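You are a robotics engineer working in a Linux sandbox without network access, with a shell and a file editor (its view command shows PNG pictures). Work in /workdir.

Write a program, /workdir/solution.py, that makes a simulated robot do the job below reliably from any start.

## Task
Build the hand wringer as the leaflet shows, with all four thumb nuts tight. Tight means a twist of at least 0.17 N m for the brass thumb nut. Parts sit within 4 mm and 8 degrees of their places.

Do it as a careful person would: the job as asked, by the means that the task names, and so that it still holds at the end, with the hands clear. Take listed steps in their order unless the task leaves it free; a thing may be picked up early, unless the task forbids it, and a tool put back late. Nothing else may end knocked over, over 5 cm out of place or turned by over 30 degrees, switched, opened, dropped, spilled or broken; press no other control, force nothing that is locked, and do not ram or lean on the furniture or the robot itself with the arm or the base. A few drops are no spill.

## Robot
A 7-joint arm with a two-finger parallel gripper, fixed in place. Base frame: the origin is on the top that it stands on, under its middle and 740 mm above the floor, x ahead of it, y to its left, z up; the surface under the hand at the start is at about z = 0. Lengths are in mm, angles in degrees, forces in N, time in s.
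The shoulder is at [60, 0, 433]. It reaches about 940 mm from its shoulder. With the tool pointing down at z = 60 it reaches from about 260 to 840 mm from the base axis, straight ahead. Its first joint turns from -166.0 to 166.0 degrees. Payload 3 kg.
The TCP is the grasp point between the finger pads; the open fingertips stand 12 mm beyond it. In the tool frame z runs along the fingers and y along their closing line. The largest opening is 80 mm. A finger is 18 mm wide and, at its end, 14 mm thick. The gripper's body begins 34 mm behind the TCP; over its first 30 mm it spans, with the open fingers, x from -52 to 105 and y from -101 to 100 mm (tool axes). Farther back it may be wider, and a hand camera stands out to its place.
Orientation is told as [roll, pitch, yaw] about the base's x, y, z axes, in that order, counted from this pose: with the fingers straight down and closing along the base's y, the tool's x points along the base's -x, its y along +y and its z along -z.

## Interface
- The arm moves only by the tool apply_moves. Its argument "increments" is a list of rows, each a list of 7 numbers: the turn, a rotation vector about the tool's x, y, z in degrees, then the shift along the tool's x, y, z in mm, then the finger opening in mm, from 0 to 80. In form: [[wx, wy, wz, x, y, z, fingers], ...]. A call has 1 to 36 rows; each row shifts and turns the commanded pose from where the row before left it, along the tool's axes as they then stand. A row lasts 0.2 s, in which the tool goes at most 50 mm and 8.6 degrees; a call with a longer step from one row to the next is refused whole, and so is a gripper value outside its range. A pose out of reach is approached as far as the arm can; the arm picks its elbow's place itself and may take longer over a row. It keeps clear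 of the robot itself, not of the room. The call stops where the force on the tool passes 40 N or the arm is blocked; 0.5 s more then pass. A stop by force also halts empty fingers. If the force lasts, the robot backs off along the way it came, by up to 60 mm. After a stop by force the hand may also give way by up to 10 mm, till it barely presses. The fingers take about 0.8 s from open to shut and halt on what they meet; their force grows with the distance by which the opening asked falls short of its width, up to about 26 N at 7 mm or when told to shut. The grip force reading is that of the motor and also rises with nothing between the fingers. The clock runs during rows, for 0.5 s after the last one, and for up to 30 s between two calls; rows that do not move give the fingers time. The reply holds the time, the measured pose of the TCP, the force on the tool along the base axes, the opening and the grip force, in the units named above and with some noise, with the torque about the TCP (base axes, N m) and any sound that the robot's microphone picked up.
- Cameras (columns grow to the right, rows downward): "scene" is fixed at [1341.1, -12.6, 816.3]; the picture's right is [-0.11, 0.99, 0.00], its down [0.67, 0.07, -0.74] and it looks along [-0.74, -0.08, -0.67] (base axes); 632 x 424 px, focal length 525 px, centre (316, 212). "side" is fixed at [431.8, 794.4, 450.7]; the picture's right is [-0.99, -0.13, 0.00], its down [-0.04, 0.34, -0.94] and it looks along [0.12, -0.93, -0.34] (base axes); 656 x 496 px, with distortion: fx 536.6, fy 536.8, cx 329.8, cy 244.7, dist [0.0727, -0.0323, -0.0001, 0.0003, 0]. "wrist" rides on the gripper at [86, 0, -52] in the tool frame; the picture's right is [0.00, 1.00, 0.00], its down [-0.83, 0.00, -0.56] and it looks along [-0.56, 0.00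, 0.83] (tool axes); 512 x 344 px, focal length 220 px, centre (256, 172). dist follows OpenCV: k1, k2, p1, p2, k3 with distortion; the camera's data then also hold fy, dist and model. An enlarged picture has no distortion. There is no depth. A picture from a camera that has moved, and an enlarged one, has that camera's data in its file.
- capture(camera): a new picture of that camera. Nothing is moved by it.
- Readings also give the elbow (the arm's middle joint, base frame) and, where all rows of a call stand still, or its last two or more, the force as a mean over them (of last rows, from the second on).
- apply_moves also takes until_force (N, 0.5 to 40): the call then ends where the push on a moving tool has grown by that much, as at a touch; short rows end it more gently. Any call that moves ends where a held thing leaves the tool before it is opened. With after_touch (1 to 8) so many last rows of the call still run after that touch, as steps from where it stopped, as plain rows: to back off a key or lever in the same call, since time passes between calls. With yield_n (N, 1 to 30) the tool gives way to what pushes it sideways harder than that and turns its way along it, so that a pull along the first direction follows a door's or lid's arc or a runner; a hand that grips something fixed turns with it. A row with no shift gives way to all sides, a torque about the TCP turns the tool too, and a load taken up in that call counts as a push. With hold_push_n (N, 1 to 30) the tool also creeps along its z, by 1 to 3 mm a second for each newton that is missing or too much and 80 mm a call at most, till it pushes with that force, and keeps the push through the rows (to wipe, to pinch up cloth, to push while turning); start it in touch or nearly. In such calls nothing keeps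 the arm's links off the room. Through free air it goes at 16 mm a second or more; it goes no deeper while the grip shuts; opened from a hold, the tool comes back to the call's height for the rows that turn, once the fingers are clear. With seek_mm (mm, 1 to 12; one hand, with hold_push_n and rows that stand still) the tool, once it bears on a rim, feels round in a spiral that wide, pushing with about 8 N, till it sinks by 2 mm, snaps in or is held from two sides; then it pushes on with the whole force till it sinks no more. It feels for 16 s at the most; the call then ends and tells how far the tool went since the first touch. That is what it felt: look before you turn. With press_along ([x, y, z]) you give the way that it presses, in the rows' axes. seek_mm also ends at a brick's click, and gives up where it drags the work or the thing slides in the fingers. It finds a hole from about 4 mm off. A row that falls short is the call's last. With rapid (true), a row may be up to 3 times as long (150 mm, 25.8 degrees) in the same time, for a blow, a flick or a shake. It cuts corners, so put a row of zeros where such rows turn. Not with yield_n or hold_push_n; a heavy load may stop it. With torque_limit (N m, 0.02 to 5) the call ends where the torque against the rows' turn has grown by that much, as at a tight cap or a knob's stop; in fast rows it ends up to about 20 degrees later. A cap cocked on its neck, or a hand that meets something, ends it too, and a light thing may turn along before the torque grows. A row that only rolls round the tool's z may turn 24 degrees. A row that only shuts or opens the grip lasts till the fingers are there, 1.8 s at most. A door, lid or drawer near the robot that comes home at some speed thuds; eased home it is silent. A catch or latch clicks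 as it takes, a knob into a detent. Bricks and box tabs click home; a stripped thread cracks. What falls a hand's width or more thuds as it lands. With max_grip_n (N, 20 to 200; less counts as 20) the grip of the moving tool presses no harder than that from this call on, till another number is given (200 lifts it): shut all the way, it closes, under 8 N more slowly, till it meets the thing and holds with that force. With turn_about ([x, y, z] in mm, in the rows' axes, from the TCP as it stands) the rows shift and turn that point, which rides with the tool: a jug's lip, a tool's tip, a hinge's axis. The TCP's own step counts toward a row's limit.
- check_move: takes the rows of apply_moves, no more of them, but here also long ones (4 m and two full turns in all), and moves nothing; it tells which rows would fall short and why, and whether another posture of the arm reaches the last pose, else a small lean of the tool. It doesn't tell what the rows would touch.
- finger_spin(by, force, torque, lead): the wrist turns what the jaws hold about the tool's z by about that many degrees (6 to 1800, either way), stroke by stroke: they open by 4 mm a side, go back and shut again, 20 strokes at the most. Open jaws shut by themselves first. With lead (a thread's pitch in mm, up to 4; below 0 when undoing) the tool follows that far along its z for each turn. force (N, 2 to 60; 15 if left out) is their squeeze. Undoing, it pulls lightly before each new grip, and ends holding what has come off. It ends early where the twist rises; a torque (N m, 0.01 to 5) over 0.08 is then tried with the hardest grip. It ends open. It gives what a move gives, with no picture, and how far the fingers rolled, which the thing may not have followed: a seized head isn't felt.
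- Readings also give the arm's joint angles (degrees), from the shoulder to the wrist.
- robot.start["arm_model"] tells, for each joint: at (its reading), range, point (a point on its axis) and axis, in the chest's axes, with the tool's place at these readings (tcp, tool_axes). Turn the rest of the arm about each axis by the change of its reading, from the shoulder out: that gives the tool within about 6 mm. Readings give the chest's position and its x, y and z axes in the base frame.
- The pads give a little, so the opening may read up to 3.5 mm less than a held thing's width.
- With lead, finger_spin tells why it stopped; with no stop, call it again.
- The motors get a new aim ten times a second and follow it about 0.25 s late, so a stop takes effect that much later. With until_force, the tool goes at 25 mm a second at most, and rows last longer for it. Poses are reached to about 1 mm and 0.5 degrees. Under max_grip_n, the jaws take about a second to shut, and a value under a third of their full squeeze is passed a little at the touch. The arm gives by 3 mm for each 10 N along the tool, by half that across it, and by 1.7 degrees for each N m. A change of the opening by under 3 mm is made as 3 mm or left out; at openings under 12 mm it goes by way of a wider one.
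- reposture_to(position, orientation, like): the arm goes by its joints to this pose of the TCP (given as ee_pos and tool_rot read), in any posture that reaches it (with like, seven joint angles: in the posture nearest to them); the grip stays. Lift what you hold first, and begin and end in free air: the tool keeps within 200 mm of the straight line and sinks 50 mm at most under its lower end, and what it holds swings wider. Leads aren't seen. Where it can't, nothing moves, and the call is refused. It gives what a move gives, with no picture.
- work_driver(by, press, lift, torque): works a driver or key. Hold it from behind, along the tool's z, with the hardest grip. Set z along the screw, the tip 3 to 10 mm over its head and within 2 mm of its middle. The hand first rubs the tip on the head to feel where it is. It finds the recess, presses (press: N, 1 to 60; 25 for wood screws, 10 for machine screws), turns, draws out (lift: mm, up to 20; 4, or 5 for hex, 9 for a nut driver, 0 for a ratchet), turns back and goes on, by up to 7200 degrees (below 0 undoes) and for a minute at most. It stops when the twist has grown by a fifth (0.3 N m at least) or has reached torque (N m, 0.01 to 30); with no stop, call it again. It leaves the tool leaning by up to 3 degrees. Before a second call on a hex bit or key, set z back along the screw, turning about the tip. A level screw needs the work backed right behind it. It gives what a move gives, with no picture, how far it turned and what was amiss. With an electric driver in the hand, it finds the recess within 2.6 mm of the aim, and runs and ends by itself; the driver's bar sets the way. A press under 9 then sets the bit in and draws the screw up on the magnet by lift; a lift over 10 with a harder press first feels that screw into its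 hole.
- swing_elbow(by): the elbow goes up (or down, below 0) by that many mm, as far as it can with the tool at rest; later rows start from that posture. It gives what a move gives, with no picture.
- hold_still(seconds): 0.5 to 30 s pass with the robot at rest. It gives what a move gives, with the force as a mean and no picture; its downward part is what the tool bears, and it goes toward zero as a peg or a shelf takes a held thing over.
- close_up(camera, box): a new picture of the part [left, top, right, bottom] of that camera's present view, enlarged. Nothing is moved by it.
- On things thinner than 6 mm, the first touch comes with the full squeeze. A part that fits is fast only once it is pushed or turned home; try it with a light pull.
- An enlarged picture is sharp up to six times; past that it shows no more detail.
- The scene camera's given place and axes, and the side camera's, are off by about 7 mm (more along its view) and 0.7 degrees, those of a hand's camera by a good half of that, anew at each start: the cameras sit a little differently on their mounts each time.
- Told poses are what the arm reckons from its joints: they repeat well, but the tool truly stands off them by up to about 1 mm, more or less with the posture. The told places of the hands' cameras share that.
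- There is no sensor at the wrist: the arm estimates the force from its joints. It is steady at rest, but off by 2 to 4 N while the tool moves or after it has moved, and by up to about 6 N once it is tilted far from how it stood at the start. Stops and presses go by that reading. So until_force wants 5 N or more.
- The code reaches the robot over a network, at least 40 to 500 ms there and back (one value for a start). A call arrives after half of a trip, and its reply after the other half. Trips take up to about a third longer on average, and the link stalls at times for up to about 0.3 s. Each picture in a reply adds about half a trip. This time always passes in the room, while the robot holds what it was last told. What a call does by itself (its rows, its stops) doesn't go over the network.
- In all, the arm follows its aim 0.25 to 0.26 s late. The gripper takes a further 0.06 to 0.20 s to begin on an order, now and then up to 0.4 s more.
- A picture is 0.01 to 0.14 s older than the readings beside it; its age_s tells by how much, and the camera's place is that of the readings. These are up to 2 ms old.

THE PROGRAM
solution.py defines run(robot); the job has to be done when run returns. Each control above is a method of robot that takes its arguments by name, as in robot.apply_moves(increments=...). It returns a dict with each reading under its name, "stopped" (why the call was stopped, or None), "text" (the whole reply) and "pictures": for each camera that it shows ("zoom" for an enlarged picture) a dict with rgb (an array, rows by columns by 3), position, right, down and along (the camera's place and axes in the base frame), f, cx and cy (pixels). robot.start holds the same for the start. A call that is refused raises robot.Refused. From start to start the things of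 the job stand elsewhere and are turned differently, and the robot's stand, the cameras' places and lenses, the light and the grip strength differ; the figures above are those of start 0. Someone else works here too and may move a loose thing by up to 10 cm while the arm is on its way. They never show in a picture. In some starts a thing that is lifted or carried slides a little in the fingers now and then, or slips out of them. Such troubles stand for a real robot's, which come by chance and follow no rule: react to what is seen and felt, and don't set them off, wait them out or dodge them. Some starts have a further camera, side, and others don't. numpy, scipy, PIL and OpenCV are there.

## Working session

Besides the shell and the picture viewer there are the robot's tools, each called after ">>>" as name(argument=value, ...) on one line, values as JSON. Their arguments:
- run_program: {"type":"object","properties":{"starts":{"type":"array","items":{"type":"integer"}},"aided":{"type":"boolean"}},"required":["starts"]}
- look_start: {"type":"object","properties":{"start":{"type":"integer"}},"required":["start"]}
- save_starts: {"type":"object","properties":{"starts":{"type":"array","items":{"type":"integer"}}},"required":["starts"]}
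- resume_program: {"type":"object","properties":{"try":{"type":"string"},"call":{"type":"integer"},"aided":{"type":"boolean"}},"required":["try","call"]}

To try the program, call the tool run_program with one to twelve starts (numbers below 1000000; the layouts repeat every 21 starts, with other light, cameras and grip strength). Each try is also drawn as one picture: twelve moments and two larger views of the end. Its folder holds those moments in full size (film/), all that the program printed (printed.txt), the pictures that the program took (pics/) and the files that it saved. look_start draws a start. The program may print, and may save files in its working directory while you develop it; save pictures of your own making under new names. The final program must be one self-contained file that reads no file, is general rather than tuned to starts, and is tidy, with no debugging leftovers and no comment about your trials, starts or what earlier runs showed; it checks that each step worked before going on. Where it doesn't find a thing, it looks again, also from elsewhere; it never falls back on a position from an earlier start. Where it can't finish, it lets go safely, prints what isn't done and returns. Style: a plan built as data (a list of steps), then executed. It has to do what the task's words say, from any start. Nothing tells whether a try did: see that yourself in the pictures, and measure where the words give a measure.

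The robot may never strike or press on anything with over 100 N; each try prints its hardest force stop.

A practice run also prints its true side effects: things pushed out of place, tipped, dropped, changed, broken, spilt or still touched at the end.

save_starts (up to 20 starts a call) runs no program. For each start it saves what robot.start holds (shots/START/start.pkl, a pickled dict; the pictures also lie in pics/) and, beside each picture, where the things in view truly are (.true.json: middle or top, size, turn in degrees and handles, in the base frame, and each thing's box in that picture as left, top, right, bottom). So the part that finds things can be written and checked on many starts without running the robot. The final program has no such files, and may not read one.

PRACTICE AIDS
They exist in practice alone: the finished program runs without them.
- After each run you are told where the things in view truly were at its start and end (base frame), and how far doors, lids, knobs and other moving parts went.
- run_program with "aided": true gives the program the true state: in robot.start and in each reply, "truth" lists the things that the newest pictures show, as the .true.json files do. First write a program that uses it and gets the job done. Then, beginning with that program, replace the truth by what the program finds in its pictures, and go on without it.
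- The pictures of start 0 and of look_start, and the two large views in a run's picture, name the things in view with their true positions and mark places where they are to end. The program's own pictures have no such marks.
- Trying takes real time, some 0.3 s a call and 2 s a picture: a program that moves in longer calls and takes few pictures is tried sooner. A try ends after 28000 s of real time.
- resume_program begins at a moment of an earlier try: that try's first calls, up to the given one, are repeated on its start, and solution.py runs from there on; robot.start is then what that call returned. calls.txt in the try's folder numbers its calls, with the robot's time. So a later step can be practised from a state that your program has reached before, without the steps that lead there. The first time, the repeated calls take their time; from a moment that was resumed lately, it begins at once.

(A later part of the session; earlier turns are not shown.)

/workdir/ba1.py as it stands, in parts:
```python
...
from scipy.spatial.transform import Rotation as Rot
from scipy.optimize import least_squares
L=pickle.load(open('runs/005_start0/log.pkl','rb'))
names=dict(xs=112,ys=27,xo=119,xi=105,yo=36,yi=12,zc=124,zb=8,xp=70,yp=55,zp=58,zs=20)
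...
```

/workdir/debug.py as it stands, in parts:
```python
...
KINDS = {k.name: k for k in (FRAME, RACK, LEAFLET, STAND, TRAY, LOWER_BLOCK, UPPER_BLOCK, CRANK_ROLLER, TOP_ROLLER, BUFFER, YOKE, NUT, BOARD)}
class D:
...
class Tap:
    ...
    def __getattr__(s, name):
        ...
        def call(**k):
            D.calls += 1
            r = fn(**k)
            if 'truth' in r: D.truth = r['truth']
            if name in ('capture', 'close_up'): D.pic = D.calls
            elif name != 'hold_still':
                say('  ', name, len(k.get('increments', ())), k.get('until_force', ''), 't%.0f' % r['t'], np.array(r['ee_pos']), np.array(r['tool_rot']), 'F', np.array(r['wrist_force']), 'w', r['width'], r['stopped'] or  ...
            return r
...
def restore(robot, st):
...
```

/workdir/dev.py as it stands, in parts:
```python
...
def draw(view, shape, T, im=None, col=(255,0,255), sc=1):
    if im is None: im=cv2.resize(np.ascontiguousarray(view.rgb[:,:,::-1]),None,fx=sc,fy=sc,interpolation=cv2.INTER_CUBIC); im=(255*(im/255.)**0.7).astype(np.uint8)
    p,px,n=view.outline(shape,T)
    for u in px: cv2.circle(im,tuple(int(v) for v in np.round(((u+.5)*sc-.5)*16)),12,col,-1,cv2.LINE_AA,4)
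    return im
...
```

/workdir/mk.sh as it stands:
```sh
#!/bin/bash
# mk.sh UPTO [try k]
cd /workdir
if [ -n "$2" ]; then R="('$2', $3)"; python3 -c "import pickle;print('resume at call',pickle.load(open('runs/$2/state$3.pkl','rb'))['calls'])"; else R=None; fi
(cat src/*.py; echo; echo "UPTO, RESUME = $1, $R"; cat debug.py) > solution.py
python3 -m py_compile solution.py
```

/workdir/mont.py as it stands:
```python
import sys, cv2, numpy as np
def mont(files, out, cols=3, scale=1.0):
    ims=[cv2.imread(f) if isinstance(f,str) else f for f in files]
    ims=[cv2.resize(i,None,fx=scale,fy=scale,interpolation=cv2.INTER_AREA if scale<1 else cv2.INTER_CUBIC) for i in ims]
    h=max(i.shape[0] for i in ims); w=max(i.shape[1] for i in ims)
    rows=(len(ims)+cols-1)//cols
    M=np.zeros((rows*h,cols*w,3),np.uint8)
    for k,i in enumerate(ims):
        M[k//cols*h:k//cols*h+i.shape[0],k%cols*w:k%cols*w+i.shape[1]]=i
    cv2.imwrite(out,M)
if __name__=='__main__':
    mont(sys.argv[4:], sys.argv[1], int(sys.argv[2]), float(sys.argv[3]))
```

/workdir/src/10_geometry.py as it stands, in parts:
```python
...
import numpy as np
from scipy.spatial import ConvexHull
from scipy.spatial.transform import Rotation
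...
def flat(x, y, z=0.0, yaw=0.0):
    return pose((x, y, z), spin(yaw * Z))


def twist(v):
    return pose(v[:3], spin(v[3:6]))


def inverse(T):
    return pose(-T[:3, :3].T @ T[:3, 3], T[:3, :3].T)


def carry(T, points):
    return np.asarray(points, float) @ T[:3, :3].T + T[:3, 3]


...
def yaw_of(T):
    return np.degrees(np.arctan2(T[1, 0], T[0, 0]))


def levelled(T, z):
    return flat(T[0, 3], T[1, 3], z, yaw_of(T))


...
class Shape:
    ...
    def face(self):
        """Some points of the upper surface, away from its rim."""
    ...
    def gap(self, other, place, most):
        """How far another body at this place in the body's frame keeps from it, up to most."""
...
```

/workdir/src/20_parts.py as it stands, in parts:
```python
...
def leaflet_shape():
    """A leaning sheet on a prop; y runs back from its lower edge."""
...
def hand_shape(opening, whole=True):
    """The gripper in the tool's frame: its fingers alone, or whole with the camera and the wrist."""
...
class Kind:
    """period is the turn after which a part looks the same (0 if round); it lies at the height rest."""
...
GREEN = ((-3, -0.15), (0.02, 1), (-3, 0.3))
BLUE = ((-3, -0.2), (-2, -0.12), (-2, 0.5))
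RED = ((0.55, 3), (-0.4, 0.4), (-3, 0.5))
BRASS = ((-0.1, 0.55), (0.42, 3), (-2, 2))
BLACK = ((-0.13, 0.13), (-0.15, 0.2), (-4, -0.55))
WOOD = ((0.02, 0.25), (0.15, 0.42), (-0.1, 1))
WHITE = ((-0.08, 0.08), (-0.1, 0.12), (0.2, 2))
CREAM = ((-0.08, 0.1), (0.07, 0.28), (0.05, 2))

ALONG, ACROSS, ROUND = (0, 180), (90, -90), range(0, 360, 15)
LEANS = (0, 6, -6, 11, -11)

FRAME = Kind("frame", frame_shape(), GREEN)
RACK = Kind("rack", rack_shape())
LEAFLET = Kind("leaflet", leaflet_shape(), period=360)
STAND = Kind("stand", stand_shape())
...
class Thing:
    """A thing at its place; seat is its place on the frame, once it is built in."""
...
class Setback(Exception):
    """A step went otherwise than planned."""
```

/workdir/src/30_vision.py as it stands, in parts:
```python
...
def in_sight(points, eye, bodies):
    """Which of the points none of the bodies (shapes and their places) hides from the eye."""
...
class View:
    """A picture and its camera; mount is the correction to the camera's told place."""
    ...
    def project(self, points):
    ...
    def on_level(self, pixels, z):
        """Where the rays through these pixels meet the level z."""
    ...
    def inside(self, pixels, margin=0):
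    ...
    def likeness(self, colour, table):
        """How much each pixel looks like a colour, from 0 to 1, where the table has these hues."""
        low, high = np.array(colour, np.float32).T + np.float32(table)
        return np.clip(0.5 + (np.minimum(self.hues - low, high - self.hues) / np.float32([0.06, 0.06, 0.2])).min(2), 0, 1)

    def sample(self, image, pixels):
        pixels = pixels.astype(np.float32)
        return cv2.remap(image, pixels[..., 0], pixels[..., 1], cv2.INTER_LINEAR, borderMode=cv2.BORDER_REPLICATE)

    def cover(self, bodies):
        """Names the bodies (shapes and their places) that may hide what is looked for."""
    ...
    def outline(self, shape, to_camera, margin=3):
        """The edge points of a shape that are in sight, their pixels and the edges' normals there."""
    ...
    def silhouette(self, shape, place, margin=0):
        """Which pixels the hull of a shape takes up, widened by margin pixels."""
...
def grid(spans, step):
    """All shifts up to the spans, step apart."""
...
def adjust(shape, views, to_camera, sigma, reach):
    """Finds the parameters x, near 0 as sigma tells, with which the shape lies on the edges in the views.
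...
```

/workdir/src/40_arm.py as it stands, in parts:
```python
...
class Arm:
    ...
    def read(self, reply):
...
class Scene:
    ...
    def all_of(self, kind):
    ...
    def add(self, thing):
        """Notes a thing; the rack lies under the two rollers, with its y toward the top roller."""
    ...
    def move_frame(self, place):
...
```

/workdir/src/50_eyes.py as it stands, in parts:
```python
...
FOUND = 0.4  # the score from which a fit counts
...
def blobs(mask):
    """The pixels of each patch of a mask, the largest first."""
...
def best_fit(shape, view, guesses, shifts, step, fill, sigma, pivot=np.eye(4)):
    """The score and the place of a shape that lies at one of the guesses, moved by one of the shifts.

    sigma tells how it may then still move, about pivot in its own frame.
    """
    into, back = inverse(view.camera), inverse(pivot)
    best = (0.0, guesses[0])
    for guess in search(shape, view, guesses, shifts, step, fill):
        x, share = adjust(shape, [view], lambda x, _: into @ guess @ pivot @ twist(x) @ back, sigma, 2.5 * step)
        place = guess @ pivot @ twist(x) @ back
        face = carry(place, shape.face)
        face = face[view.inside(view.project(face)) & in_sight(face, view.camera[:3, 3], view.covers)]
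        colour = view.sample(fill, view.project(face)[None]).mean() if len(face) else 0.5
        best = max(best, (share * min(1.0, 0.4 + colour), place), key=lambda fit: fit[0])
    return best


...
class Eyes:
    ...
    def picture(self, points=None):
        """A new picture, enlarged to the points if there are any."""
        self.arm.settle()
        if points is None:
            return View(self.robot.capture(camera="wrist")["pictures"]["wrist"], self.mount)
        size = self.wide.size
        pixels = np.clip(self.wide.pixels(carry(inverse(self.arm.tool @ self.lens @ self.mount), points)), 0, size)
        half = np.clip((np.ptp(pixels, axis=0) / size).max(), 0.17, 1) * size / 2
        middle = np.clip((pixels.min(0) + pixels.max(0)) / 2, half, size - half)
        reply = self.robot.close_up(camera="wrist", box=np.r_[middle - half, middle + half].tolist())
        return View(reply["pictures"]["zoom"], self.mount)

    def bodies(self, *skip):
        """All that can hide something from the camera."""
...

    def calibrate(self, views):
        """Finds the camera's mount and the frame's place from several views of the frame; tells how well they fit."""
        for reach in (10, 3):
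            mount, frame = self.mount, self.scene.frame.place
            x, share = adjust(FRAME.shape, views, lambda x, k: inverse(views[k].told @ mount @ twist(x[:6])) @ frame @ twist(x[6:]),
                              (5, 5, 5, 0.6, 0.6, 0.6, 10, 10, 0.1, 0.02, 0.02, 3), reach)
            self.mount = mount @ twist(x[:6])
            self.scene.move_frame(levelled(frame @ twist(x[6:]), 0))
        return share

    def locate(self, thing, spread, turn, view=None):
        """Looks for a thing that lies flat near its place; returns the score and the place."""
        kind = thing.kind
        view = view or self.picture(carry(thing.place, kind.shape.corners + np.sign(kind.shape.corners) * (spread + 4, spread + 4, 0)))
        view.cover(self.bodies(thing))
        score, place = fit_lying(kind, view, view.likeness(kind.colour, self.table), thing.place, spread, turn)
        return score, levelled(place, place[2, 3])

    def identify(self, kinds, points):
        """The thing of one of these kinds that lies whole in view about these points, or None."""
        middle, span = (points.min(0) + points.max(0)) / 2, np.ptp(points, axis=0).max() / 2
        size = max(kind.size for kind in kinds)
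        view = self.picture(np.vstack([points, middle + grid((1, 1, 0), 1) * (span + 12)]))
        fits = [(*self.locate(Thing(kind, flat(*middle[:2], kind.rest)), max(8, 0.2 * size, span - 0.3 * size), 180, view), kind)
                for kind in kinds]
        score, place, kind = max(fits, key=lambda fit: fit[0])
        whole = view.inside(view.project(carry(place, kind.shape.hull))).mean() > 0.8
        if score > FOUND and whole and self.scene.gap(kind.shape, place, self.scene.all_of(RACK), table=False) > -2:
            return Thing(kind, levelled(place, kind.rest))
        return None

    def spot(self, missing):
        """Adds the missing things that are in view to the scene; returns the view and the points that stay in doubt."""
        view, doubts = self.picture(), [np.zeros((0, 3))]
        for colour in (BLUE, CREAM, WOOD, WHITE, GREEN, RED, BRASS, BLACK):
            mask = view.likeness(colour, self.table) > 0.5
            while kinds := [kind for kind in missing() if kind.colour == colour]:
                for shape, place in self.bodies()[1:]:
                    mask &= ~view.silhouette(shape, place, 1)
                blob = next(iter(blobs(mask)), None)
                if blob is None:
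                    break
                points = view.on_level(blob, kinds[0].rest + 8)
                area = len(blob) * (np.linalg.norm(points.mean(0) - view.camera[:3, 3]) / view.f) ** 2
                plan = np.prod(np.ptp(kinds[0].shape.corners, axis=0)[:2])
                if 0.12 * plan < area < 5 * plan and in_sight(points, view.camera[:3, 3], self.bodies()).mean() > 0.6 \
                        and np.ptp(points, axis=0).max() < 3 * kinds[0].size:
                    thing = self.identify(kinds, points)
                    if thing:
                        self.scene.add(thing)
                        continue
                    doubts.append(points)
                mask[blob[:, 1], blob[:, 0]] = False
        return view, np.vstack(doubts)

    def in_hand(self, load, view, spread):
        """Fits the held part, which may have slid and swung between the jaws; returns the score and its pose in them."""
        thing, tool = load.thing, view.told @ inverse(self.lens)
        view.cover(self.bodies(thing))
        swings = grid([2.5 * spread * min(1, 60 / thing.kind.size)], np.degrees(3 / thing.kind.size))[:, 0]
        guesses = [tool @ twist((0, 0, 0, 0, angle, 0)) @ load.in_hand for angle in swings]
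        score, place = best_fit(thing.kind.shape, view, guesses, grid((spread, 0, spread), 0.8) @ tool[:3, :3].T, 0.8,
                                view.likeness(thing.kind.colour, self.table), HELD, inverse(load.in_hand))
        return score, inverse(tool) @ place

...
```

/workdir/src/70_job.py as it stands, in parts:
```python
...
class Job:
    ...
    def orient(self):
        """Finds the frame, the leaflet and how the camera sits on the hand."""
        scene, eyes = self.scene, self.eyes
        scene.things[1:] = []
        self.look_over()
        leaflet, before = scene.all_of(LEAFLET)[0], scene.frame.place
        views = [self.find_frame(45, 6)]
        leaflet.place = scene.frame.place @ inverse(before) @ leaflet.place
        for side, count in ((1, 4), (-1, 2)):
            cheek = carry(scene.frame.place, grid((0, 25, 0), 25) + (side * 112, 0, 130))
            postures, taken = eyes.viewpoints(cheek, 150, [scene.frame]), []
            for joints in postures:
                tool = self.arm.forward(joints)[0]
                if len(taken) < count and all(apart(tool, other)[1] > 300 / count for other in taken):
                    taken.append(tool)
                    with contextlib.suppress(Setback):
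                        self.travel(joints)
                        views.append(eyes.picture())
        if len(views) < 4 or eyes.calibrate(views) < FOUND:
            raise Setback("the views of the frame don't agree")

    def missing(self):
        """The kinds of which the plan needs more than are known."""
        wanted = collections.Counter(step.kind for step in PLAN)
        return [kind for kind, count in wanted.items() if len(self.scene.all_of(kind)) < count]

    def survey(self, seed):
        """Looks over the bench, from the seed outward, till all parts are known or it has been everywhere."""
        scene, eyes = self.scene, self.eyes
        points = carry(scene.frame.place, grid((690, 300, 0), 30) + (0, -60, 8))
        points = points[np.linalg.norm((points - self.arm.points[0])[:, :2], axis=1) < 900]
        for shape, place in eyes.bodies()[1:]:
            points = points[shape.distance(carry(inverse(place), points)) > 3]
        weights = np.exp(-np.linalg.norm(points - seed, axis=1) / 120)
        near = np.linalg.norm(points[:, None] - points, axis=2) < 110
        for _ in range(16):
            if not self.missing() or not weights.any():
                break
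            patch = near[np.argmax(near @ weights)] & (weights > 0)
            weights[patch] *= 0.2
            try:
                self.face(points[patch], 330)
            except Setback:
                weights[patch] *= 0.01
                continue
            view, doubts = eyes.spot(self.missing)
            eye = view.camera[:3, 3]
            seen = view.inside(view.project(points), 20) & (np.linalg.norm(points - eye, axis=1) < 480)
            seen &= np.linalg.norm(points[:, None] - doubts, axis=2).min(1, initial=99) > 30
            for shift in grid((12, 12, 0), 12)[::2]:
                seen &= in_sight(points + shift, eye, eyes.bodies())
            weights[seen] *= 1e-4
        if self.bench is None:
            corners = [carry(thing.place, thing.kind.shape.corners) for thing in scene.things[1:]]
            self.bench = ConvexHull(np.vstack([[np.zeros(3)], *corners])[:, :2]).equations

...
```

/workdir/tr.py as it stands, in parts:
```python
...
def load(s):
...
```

View /workdir/runs/010_start0/film.png

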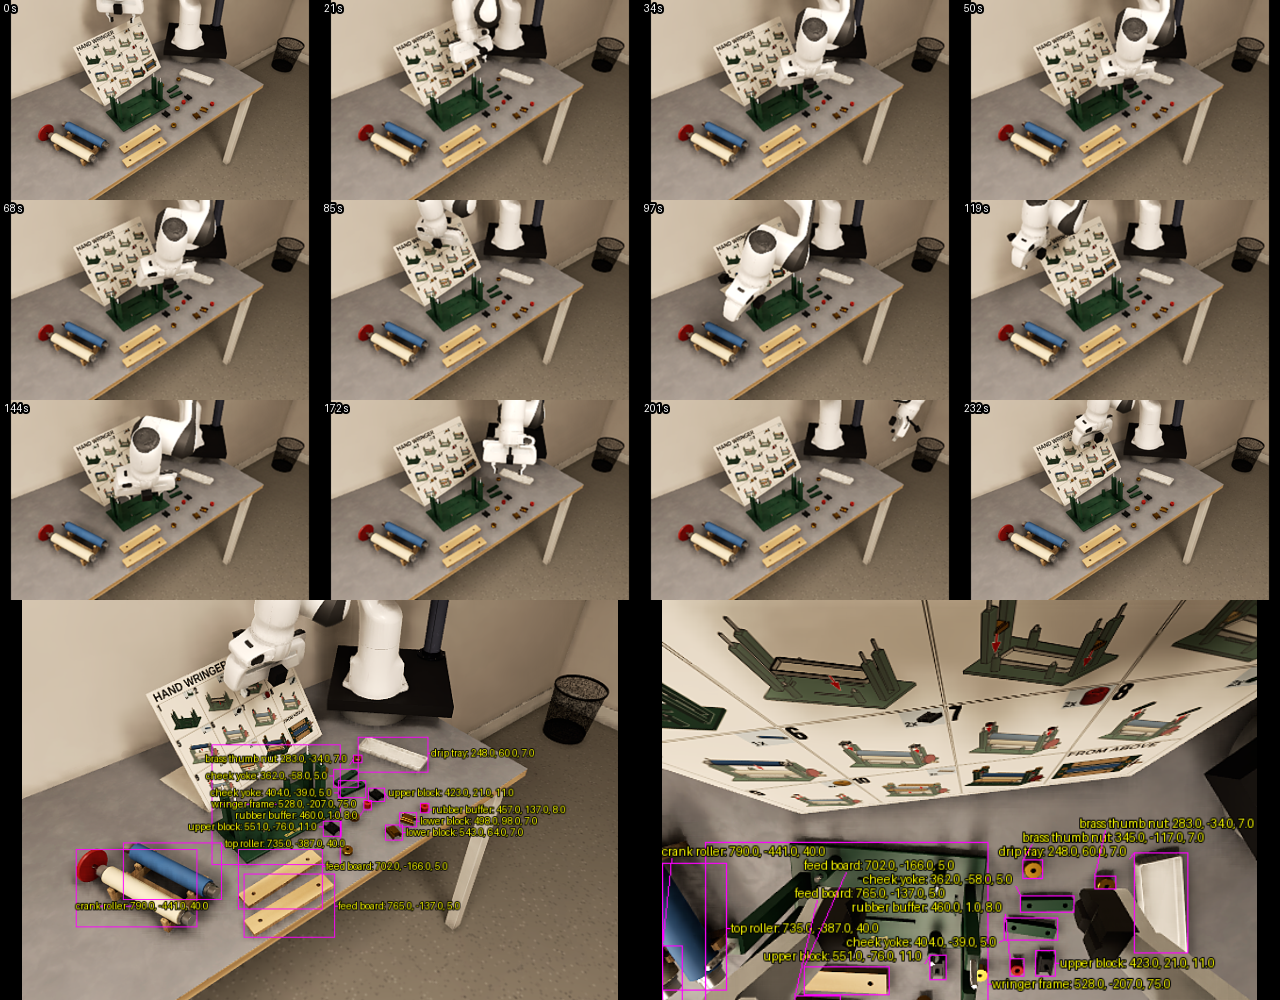

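```bash
cd /workdir; export OMP_NUM_THREADS=1 OPENBLAS_NUM_THREADS=1; cat >> dev.py <<'E'
def pic(run, n):
    f=glob.glob(f'/workdir/runs/{run}/pics/{n:03d}_*.png'); f=[x for x in f if 'scene' not in x and 'side' not in x][0] if len(f)>1 else f[0]
    d=json.load(open(f[:-4]+'.json')); d['rgb']=cv2.imread(f)[:,:,::-1].copy(); return d
E
ls runs/010_start0/pics | head -24; cat > c1.py <<'E'
from dev import *
R='010_start0'
M=twist([-3.2,-1.2,6.6,.09,-.5,.09]); F=flat(529.2,-206.7,0,135.53)
ims=[]
for n in (4,7,10,13,16,19,22):
    v=View(pic(R,n),M); ims.append(draw(v,FRAME.shape,inverse(v.camera)@F))
mont(ims[:6],'v/a.png',3)
E
python3 c1.py
```

```text
000_scene.json
000_scene.png
000_side.json
000_side.png
000_wrist.json
000_wrist.png
003_wrist.json
003_wrist.png
007_wrist.json
007_wrist.png
010_wrist.json
010_wrist.png
014_wrist.json
014_wrist.png
018_wrist.json
018_wrist.png
021_wrist.json
021_wrist.png
025_wrist.json
025_wrist.png
028_wrist.json
028_wrist.png
031_zoom.json
031_zoom.pngTraceback (most recent call last):
  File "/workdir/c1.py", line 6, in <module>
    v=View(pic(R,n),M); ims.append(draw(v,FRAME.shape,inverse(v.camera)@F))
           ~~~^^^^^
  File "/workdir/dev.py", line 32, in pic
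    f=glob.glob(f'/workdir/runs/{run}/pics/{n:03d}_*.png'); f=[x for x in f if 'scene' not in x and 'side' not in x][0] if len(f)>1 else f[0]
                                                                                                                                         ~^^^
IndexError: list index out of range
```

```bash
cd /workdir; export OMP_NUM_THREADS=1 OPENBLAS_NUM_THREADS=1; python3 - <<'E'
s=open('dev.py').read()
s=s[:s.index('def pic(run')]+'''def pic(run, n):
    f=sorted((x for x in glob.glob(f'/workdir/runs/{run}/pics/*.png') if int(x.split('/')[-1].split('_')[0])>0),key=lambda x:int(x.split('/')[-1].split('_')[0]))[n]
    d=json.load(open(f[:-4]+'.json')); d['rgb']=cv2.imread(f)[:,:,::-1].copy(); return d
'''
open('dev.py','w').write(s)
s=open('debug.py').read()
s=s.replace("D.pic = D.calls","D.pic = 0 if D.pic is None else D.pic + 1")
open('debug.py','w').write(s)
E
sed -i 's/for n in (4,7,10,13,16,19,22)/for n in range(1,7)/' c1.py; python3 c1.py
```

```text
(no output)
```

View /workdir/v/a.png

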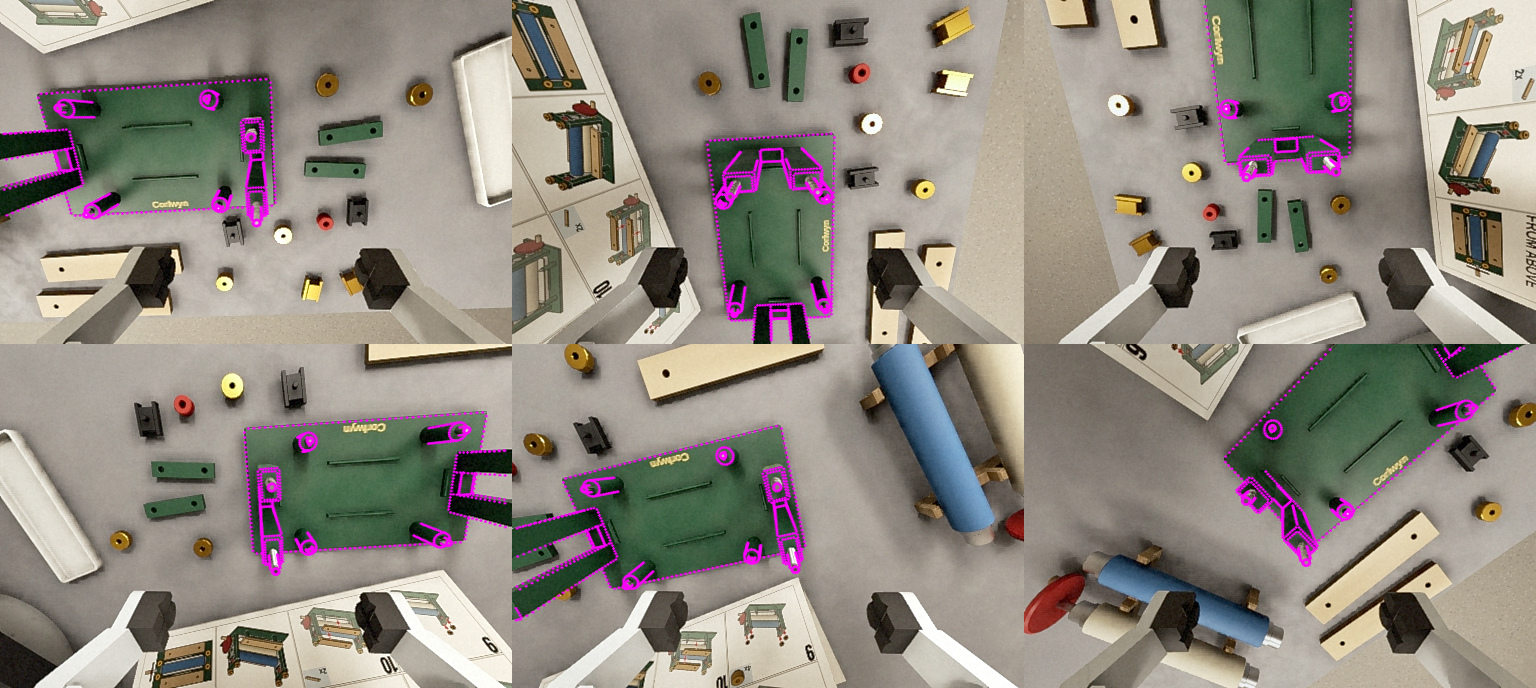

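```bash
cd /workdir; export OMP_NUM_THREADS=1 OPENBLAS_NUM_THREADS=1; python3 - <<'E'
s=open('src/50_eyes.py').read()
a=s.index('    def calibrate'); b=s.index('    def locate')
s=s[:a]+'''    def calibrate(self, views):
        """Finds the camera's mount and the frame's place from several views of the frame; tells how well they fit."""
        def to_camera(x, k):
            return inverse(views[k].camera @ twist(x[:6])) @ frame @ twist(x[6:])

        def misses(x):
            return np.concatenate([x / sigma] + [0.3 * (views[k].pixels(carry(to_camera(x, k), points)) - pixels).ravel()
                                                 for k, points, pixels in sightings])

        frame, sigma, sightings = self.scene.frame.place, np.array([5, 5, 5, 0.6, 0.6, 0.6, 10, 10, 0.1, 0.02, 0.02, 3]), []
        for k, view in enumerate(views):
            score, place = best_fit(FRAME.shape, view, [frame], grid((18, 18, 12), 2), 2, view.likeness(GREEN, self.table),
                                    (5, 5, 5, 1, 1, 1.5))
            points, pixels, _ = view.outline(FRAME.shape, inverse(view.camera) @ place)
            if score > FOUND:
                sightings.append((k, points[::20], pixels[::20]))
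        rough = least_squares(misses, np.zeros(12), loss="soft_l1").x
        x, share = adjust(FRAME.shape, views, lambda x, k: to_camera(rough + x, k), sigma, 1.5)
        self.mount = self.mount @ twist((rough + x)[:6])
        self.scene.move_frame(levelled(frame @ twist((rough + x)[6:]), 0))
        return share

'''+s[b:]
open('src/50_eyes.py','w').write(s)
s=open('src/10_geometry.py').read()
s=s.replace("from scipy.spatial import ConvexHull","from scipy.optimize import least_squares\nfrom scipy.spatial import ConvexHull")
open('src/10_geometry.py','w').write(s)
E
cat > dbg.py <<'E'
exec(open('/workdir/dev.py').read())
UPTO,RESUME=99,None
import os
os.makedirs('/workdir/v',exist_ok=True); os.chdir('/workdir/v')
exec(open('/workdir/debug.py').read())
def say(*a): print(*a)
def state(run,k):
    D.job=restore(None,pickle.load(open(f'/workdir/runs/{run}/state{k}.pkl','rb'))); return D.job
def log(run): return pickle.load(open(f'/workdir/runs/{run}/log.pkl','rb'))
def logged(run,e):
    v=View(pic(run,e['pic'])); v.told=e['told']; v.camera=e['camera']
    v.covers=[(hand_shape(round(e['width']),False) if n=='hand' else KINDS[n].shape,p) for n,p in e['covers']]; return v
E
cat > c1.py <<'E'
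exec(open('/workdir/dbg.py').read())
R='010_start0'
job=state(R,0); job.eyes.mount=np.eye(4); job.scene.move_frame(flat(525.88,-201.47,0,135.6))
t0=time.time()
job.eyes.calibrate([View(pic(R,n)) for n in range(7)]); print(time.time()-t0)
E
python3 c1.py
```

```text
fit 0 frame pic None score 0.78 at [ 525.6  -201.22    6.75] yaw 135.7 d [0.38 0.02 6.75] [-0.38 -0.5   0.06] 0.3s
fit 1 frame pic None score 0.80 at [ 526.1  -203.      5.61] yaw 135.7 d [-1.23  0.94  5.61] [-0.3  -0.27  0.05] 0.2s
fit 2 frame pic None score 0.73 at [ 533.12 -202.16    7.15] yaw 135.7 d [-5.65 -4.58  7.15] [-0.55 -0.03  0.14] 0.3s
fit 3 frame pic None score 0.72 at [ 526.06 -211.42    7.35] yaw 135.7 d [-7.1   6.98  7.35] [ 0.43 -0.06  0.05] 0.2s
fit 4 frame pic None score 0.74 at [ 533.92 -209.31    8.01] yaw 135.7 d [-11.23  -0.03   8.01] [0.01 0.39 0.12] 0.2s
fit 5 frame pic None score 0.67 at [ 532.37 -210.94    5.8 ] yaw 135.8 d [-11.26   2.23   5.8 ] [0.16 0.37 0.23] 0.2s
fit 6 frame pic None score 0.76 at [ 528.56 -201.51    7.17] yaw 135.8 d [-1.94 -1.85  7.17] [-0.43 -0.27  0.15] 0.2s
calibrate 7 share 0.75 mount [-3.24 -0.46  6.81] [ 0.11 -0.44  0.06] frame [ 529.56 -206.72    0.  ] 135.63809380087727
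2.4789042472839355
```

```bash
cd /workdir/runs/010_start0; python3 ../../mont.py /workdir/v/a.png 4 0.7 fits/003.jpg fits/013.jpg fits/015.jpg fits/017.jpg fits/019.jpg fits/024.jpg fits/028.jpg fits/029.jpg fits/031.jpg fits/033.jpg fits/036.jpg fits/039.jpg
```

```text
(no output)
```

View /workdir/v/a.png

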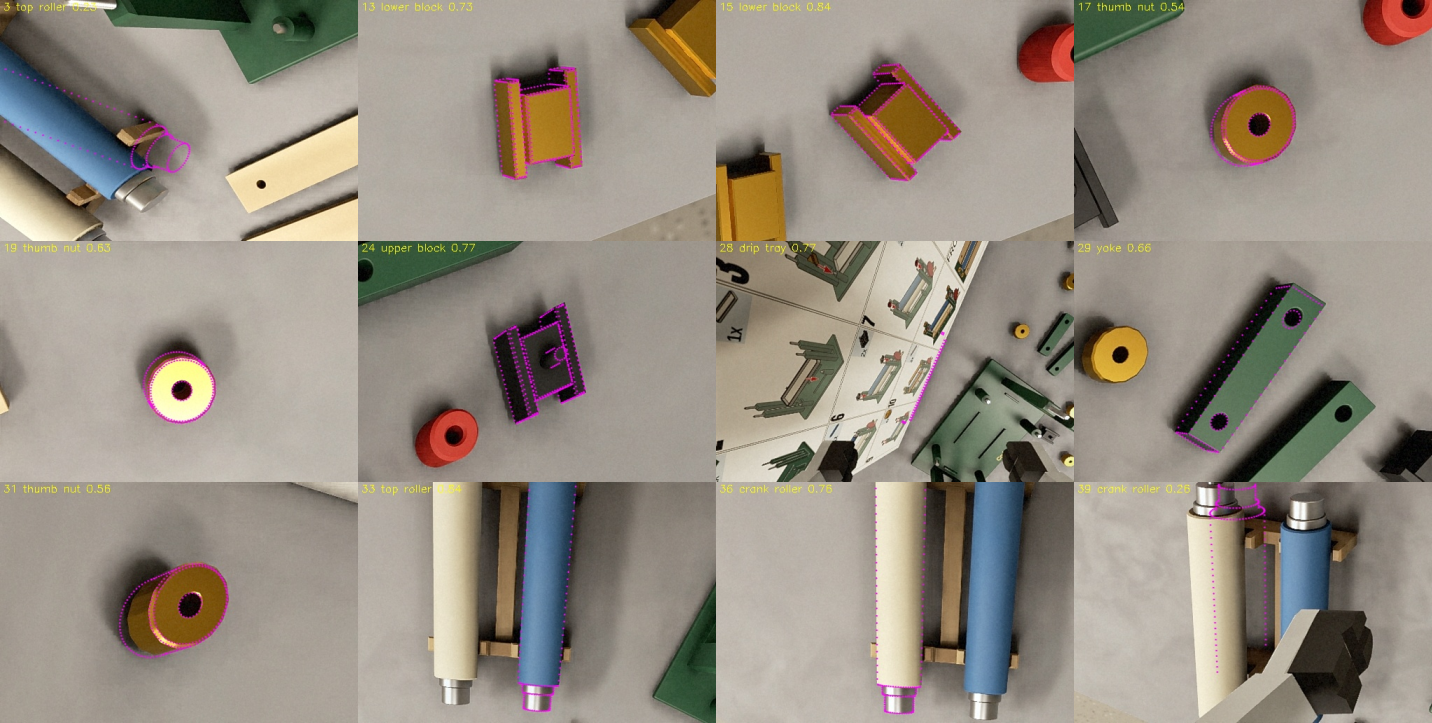

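```bash
cd /workdir; export OMP_NUM_THREADS=1 OPENBLAS_NUM_THREADS=1; cat > c2.py <<'E'
exec(open('/workdir/dbg.py').read())
R='010_start0'; L=log(R)
import bisect
calls=sorted({e['pic'] for e in L if e['pic']})
lines=[l.split() for l in open(f'/workdir/runs/{R}/calls.txt')]
pc=[int(l[0]) for l in lines if l[-1] in('capture','close_up')]
ims=[]
for n in (17,19,31,32):
    e=L[n]; p=pic(R,pc.index(e['pic'])); im=p['rgb'][72:272,156:356,::-1]; im=(255*(im/255.)**0.6).astype(np.uint8); ims.append(cv2.resize(im,None,fx=2.4,fy=2.4,interpolation=cv2.INTER_CUBIC))
mont(ims,'a.png',4)
E
python3 c2.py
```

```text
(no output)
```

View /workdir/v/a.png

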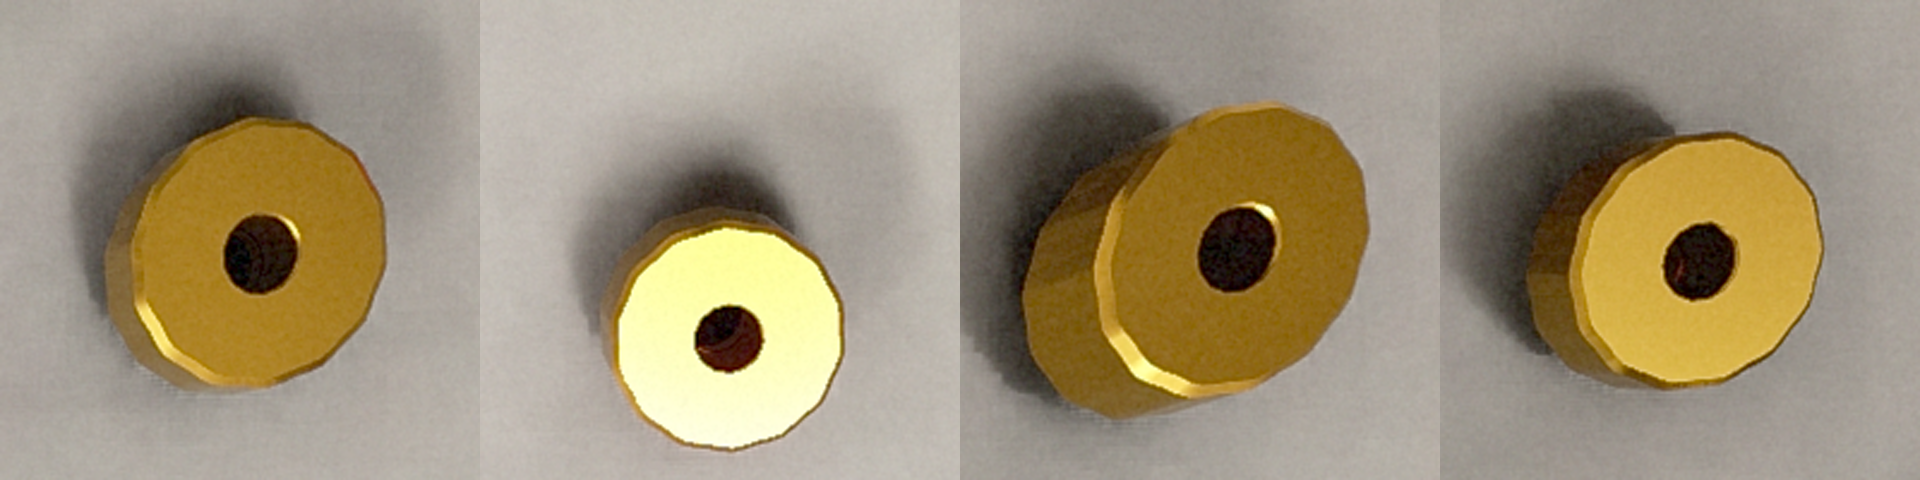

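```bash
cd /workdir; export OMP_NUM_THREADS=1 OPENBLAS_NUM_THREADS=1; python3 - <<'E'
s=open('src/30_vision.py').read()
s=s.replace('''        return np.clip(0.5 + (np.minimum(self.hues - low, high - self.hues) / np.float32([0.06, 0.06, 0.2])).min(2), 0, 1)
''','''        like = np.clip(0.5 + (np.minimum(self.hues - low, high - self.hues) / np.float32([0.06, 0.06, 0.2])).min(2), 0, 1)
        if colour is BRASS:
            like[self.rgb[..., :2].min(2) > GLARE] = 1
        return like
''')
s=s.replace('''    def sample(self, image''','''    def shows(self, points):
        """Which of the points are in the picture and not covered."""
        return self.inside(self.project(points)) & in_sight(points, self.camera[:3, 3], self.covers)

    def sample(self, image''')
open('src/30_vision.py','w').write(s)
s=open('src/20_parts.py').read()
s=s.replace('''CREAM = ((-0.08, 0.1), (0.07, 0.28), (0.05, 2))
''','''CREAM = ((-0.08, 0.1), (0.07, 0.28), (0.05, 2))
PAPER = ((-0.1, 0.12), (-0.1, 0.3), (0.1, 2))
GLARE = 238  # the red and the green of brass that mirrors a lamp
''')
s=s.replace('LEAFLET = Kind("leaflet", leaflet_shape(), period=360)','LEAFLET = Kind("leaflet", leaflet_shape(), PAPER, 360)')
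open('src/20_parts.py','w').write(s)
s=open('src/50_eyes.py').read()
s=s.replace('''        face = face[view.inside(view.project(face)) & in_sight(face, view.camera[:3, 3], view.covers)]
''','''        face = face[view.shows(face)]
''')
a=s.index('    def identify'); b=s.index('    def in_hand')
s=s[:a]+'''    def identify(self, kinds, points):
        """The thing of one of these kinds that lies in full view about these points, or None."""
        middle, span = (points.min(0) + points.max(0)) / 2, np.ptp(points, axis=0).max() / 2
        size = max(kind.size for kind in kinds)
        view = self.picture(middle + grid((1, 1, 0), 1) * (span + 0.25 * size + 6))
        fits = [(*self.locate(Thing(kind, flat(*middle[:2], kind.rest)), max(8, 0.2 * size, span - 0.3 * size), 180, view), kind)
                for kind in kinds]
        score, place, kind = max(fits, key=lambda fit: fit[0])
        place = levelled(place, kind.rest)
        clear = self.scene.gap(kind.shape, place, self.scene.all_of(RACK), table=False) > -2
        return Thing(kind, place) if score > FOUND and clear and view.shows(carry(place, kind.shape.skin)).mean() > 0.8 else None

    def spot(self, missing):
        """Adds the missing things that are in view to the scene; returns the view and the points that stay in doubt."""
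        view, doubts = self.picture(), [np.zeros((0, 3))]
        for colour in (BLUE, CREAM, WOOD, WHITE, GREEN, RED, BRASS, BLACK):
            mask = view.likeness(colour, self.table) > 0.5
            while kinds := [kind for kind in missing() if kind.colour is colour]:
                view.cover(self.bodies())
                for shape, place in self.bodies()[1:]:
                    mask &= ~view.silhouette(shape, place, 1)
                blob = next(iter(blobs(mask)), None)
                if blob is None:
                    break
                mask[blob[:, 1], blob[:, 0]] = False
                points = view.on_level(blob, kinds[0].rest + 8)
                width, length = sorted(cv2.minAreaRect(points[:, :2].astype(np.float32))[1])
                size = kinds[0].size
                if not (max(7, size / 12) < width < 100 and 0.3 * size < length < 1.3 * size + 50):
                    continue
                if view.shows(points).mean() < 0.6 or np.linalg.norm(points - view.camera[:3, 3], axis=1).min() > 560:
                    continue
                thing = self.identify(kinds, points) if view.inside(blob, 3).all() else None
                if thing:
                    self.scene.add(thing)
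                else:
                    doubts.append(points)
        return view, np.vstack(doubts)

'''+s[b:]
open('src/50_eyes.py','w').write(s)
E
cat > c1.py <<'E'
exec(open('/workdir/dbg.py').read())
R='010_start0'
job=state(R,0); job.eyes.mount=twist([-3.24,-.46,6.81,.11,-.44,.06]); job.scene.move_frame(flat(529.56,-206.72,0,135.64))
leaf=job.scene.all_of(LEAFLET)[0]; print(leaf.place[:3,3],yaw_of(leaf.place))
for n in range(7):
    v=View(pic(R,n),job.eyes.mount); job.arm.tool=v.told@inverse(job.eyes.lens)
    job.eyes.locate(leaf,25,5,v)
mont(sorted(glob.glob('fits/00[0-5].jpg')),'a.png',3)
E
rm -rf v/fits; python3 c1.py
```

```text
[ 345.95 -249.02    0.  ] 146.18624443400284
fit 0 leaflet pic None score 0.78 at [ 354.85 -253.8     0.19] yaw 146.9 d [-10.05  -0.98   0.19] [ 0.03 -0.04  0.75] 0.1s
fit 1 leaflet pic None score 0.63 at [ 356.68 -256.83    0.05] yaw 146.6 d [-13.26   0.51   0.05] [-0.   -0.    0.44] 0.1s
fit 2 leaflet pic None score 0.51 at [ 353.31 -254.42    0.33] yaw 147.1 d [-9.12  0.39  0.33] [0.01 0.06 0.95] 0.1s
fit 3 leaflet pic None score 0.65 at [ 351.06 -254.98    0.05] yaw 146.7 d [-7.56  2.1   0.05] [ 0.   -0.01  0.52] 0.1s
fit 4 leaflet pic None score 0.69 at [ 319.29 -232.18    0.05] yaw 146.7 d [31.52  0.84  0.05] [-0.   -0.01  0.55] 0.1s
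fit 5 leaflet pic None score 0.64 at [ 354.77 -254.48    0.06] yaw 146.3 d [-10.36  -0.38   0.06] [0.   0.01 0.15] 0.1s
fit 6 leaflet pic None score 0.53 at [ 355.85 -253.73   -0.01] yaw 146.1 d [-10.84  -1.6   -0.01] [-0.    0.   -0.05] 0.1s
```

View /workdir/v/a.png

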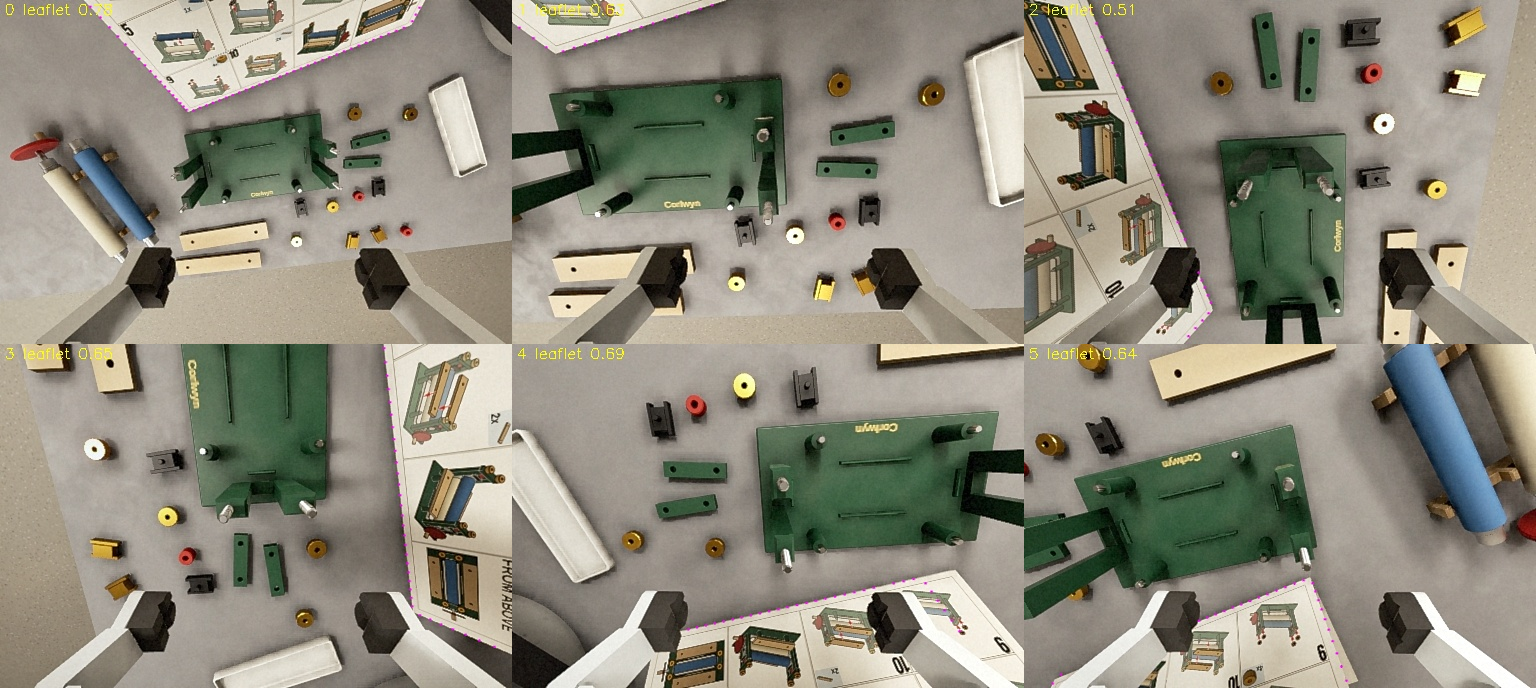

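```bash
cd /workdir; python3 - <<'E'
s=open('src/70_job.py').read()
s=s.replace('''            raise Setback("the views of the frame don't agree")
''','''            raise Setback("the views of the frame don't agree")
        self.face(carry(leaflet.place, grid((230, 20, 0), 20) - 20 * Y), 380)
        score, place = eyes.locate(leaflet, 25, 5, eyes.picture())
        if score > FOUND:
            leaflet.place = levelled(place, 0)
''')
s=s.replace('''axis=1) < 900]''','''axis=1) < 900]
        points = points[points[:, 0] > 120]''')
s=s.replace("weights[seen] *= 1e-4","weights[seen] *= 0.003")
open('src/70_job.py','w').write(s)
E
./mk.sh 1
```

```text
(no output)
```

>>> run_program(starts=[0], aided=true)

```text
start 0: the program ran to its end; ended at 208 s after 148 calls; force stops 0; side effects: none; picture: runs/011_start0/film.png
truly, at the start (base frame, mm): wringer frame middle [528.0, -207.0, 75.0], turned 136.0 degrees; drip tray middle [248.0, 60.0, 7.0], turned -115.0 degrees; crank roller middle [790.0, -441.0, 40.0], turned -113.0 degrees; top roller middle [735.0, -387.0, 40.0], turned -113.0 degrees; lower block middle [543.0, 64.0, 7.0], turned 124.0 degrees; upper block middle [551.0, -76.0, 11.0], turned 141.0 degrees; rubber buffer middle [460.0, 1.0, 8.0], turned 165.0 degrees; cheek yoke middle [404.0, -39.0, 5.0], turned -140.0 degrees; feed board middle [765.0, -137.0, 5.0], turned 134.0 degrees; lower block middle [498.0, 98.0, 7.0], turned 161.0 degrees; upper block middle [423.0, 21.0, 11.0], turned 136.0 degrees; rubber buffer middle [457.0, 137.0, 8.0], turned 136.0 degrees; cheek yoke middle [362.0, -58.0, 5.0], turned -129.0 degrees; feed board middle [702.0, -166.0, 5.0], turned 137.0 degrees; brass thumb nut middle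 [345.0, -117.0, 7.0], turned 149.0 degrees; brass thumb nut middle [283.0, -34.0, 7.0], turned 125.0 degrees
truly, at the end (base frame, mm): wringer frame middle [528.0, -207.0, 75.0], turned 136.0 degrees; drip tray middle [528.0, -207.0, 17.0], turned 136.0 degrees; crank roller middle [790.0, -441.0, 40.0], turned -113.0 degrees; top roller middle [735.0, -387.0, 40.0], turned -113.0 degrees; lower block middle [543.0, 64.0, 7.0], turned 124.0 degrees; upper block middle [551.0, -76.0, 11.0], turned 141.0 degrees; rubber buffer middle [460.0, 1.0, 8.0], turned 165.0 degrees; cheek yoke middle [404.0, -39.0, 5.0], turned -140.0 degrees; feed board middle [765.0, -137.0, 5.0], turned 134.0 degrees; lower block middle [498.0, 98.0, 7.0], turned 161.0 degrees; upper block middle [423.0, 21.0, 11.0], turned 136.0 degrees; rubber buffer middle [457.0, 137.0, 8.0], turned 136.0 degrees; cheek yoke middle [362.0, -58.0, 5.0], turned -129.0 degrees; feed board middle [702.0, -166.0, 5.0], turned 137.0 degrees; brass thumb nut middle [345.0, -117.0, 7.0], turned 149.0 degrees; brass thumb nut middle [283.0, -34.0, 7.0], turned 125.0 degrees
seated 0.613564 [ 0.04 -2.25  0.98] 0.5871859048198851
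calls 148 real 183
```

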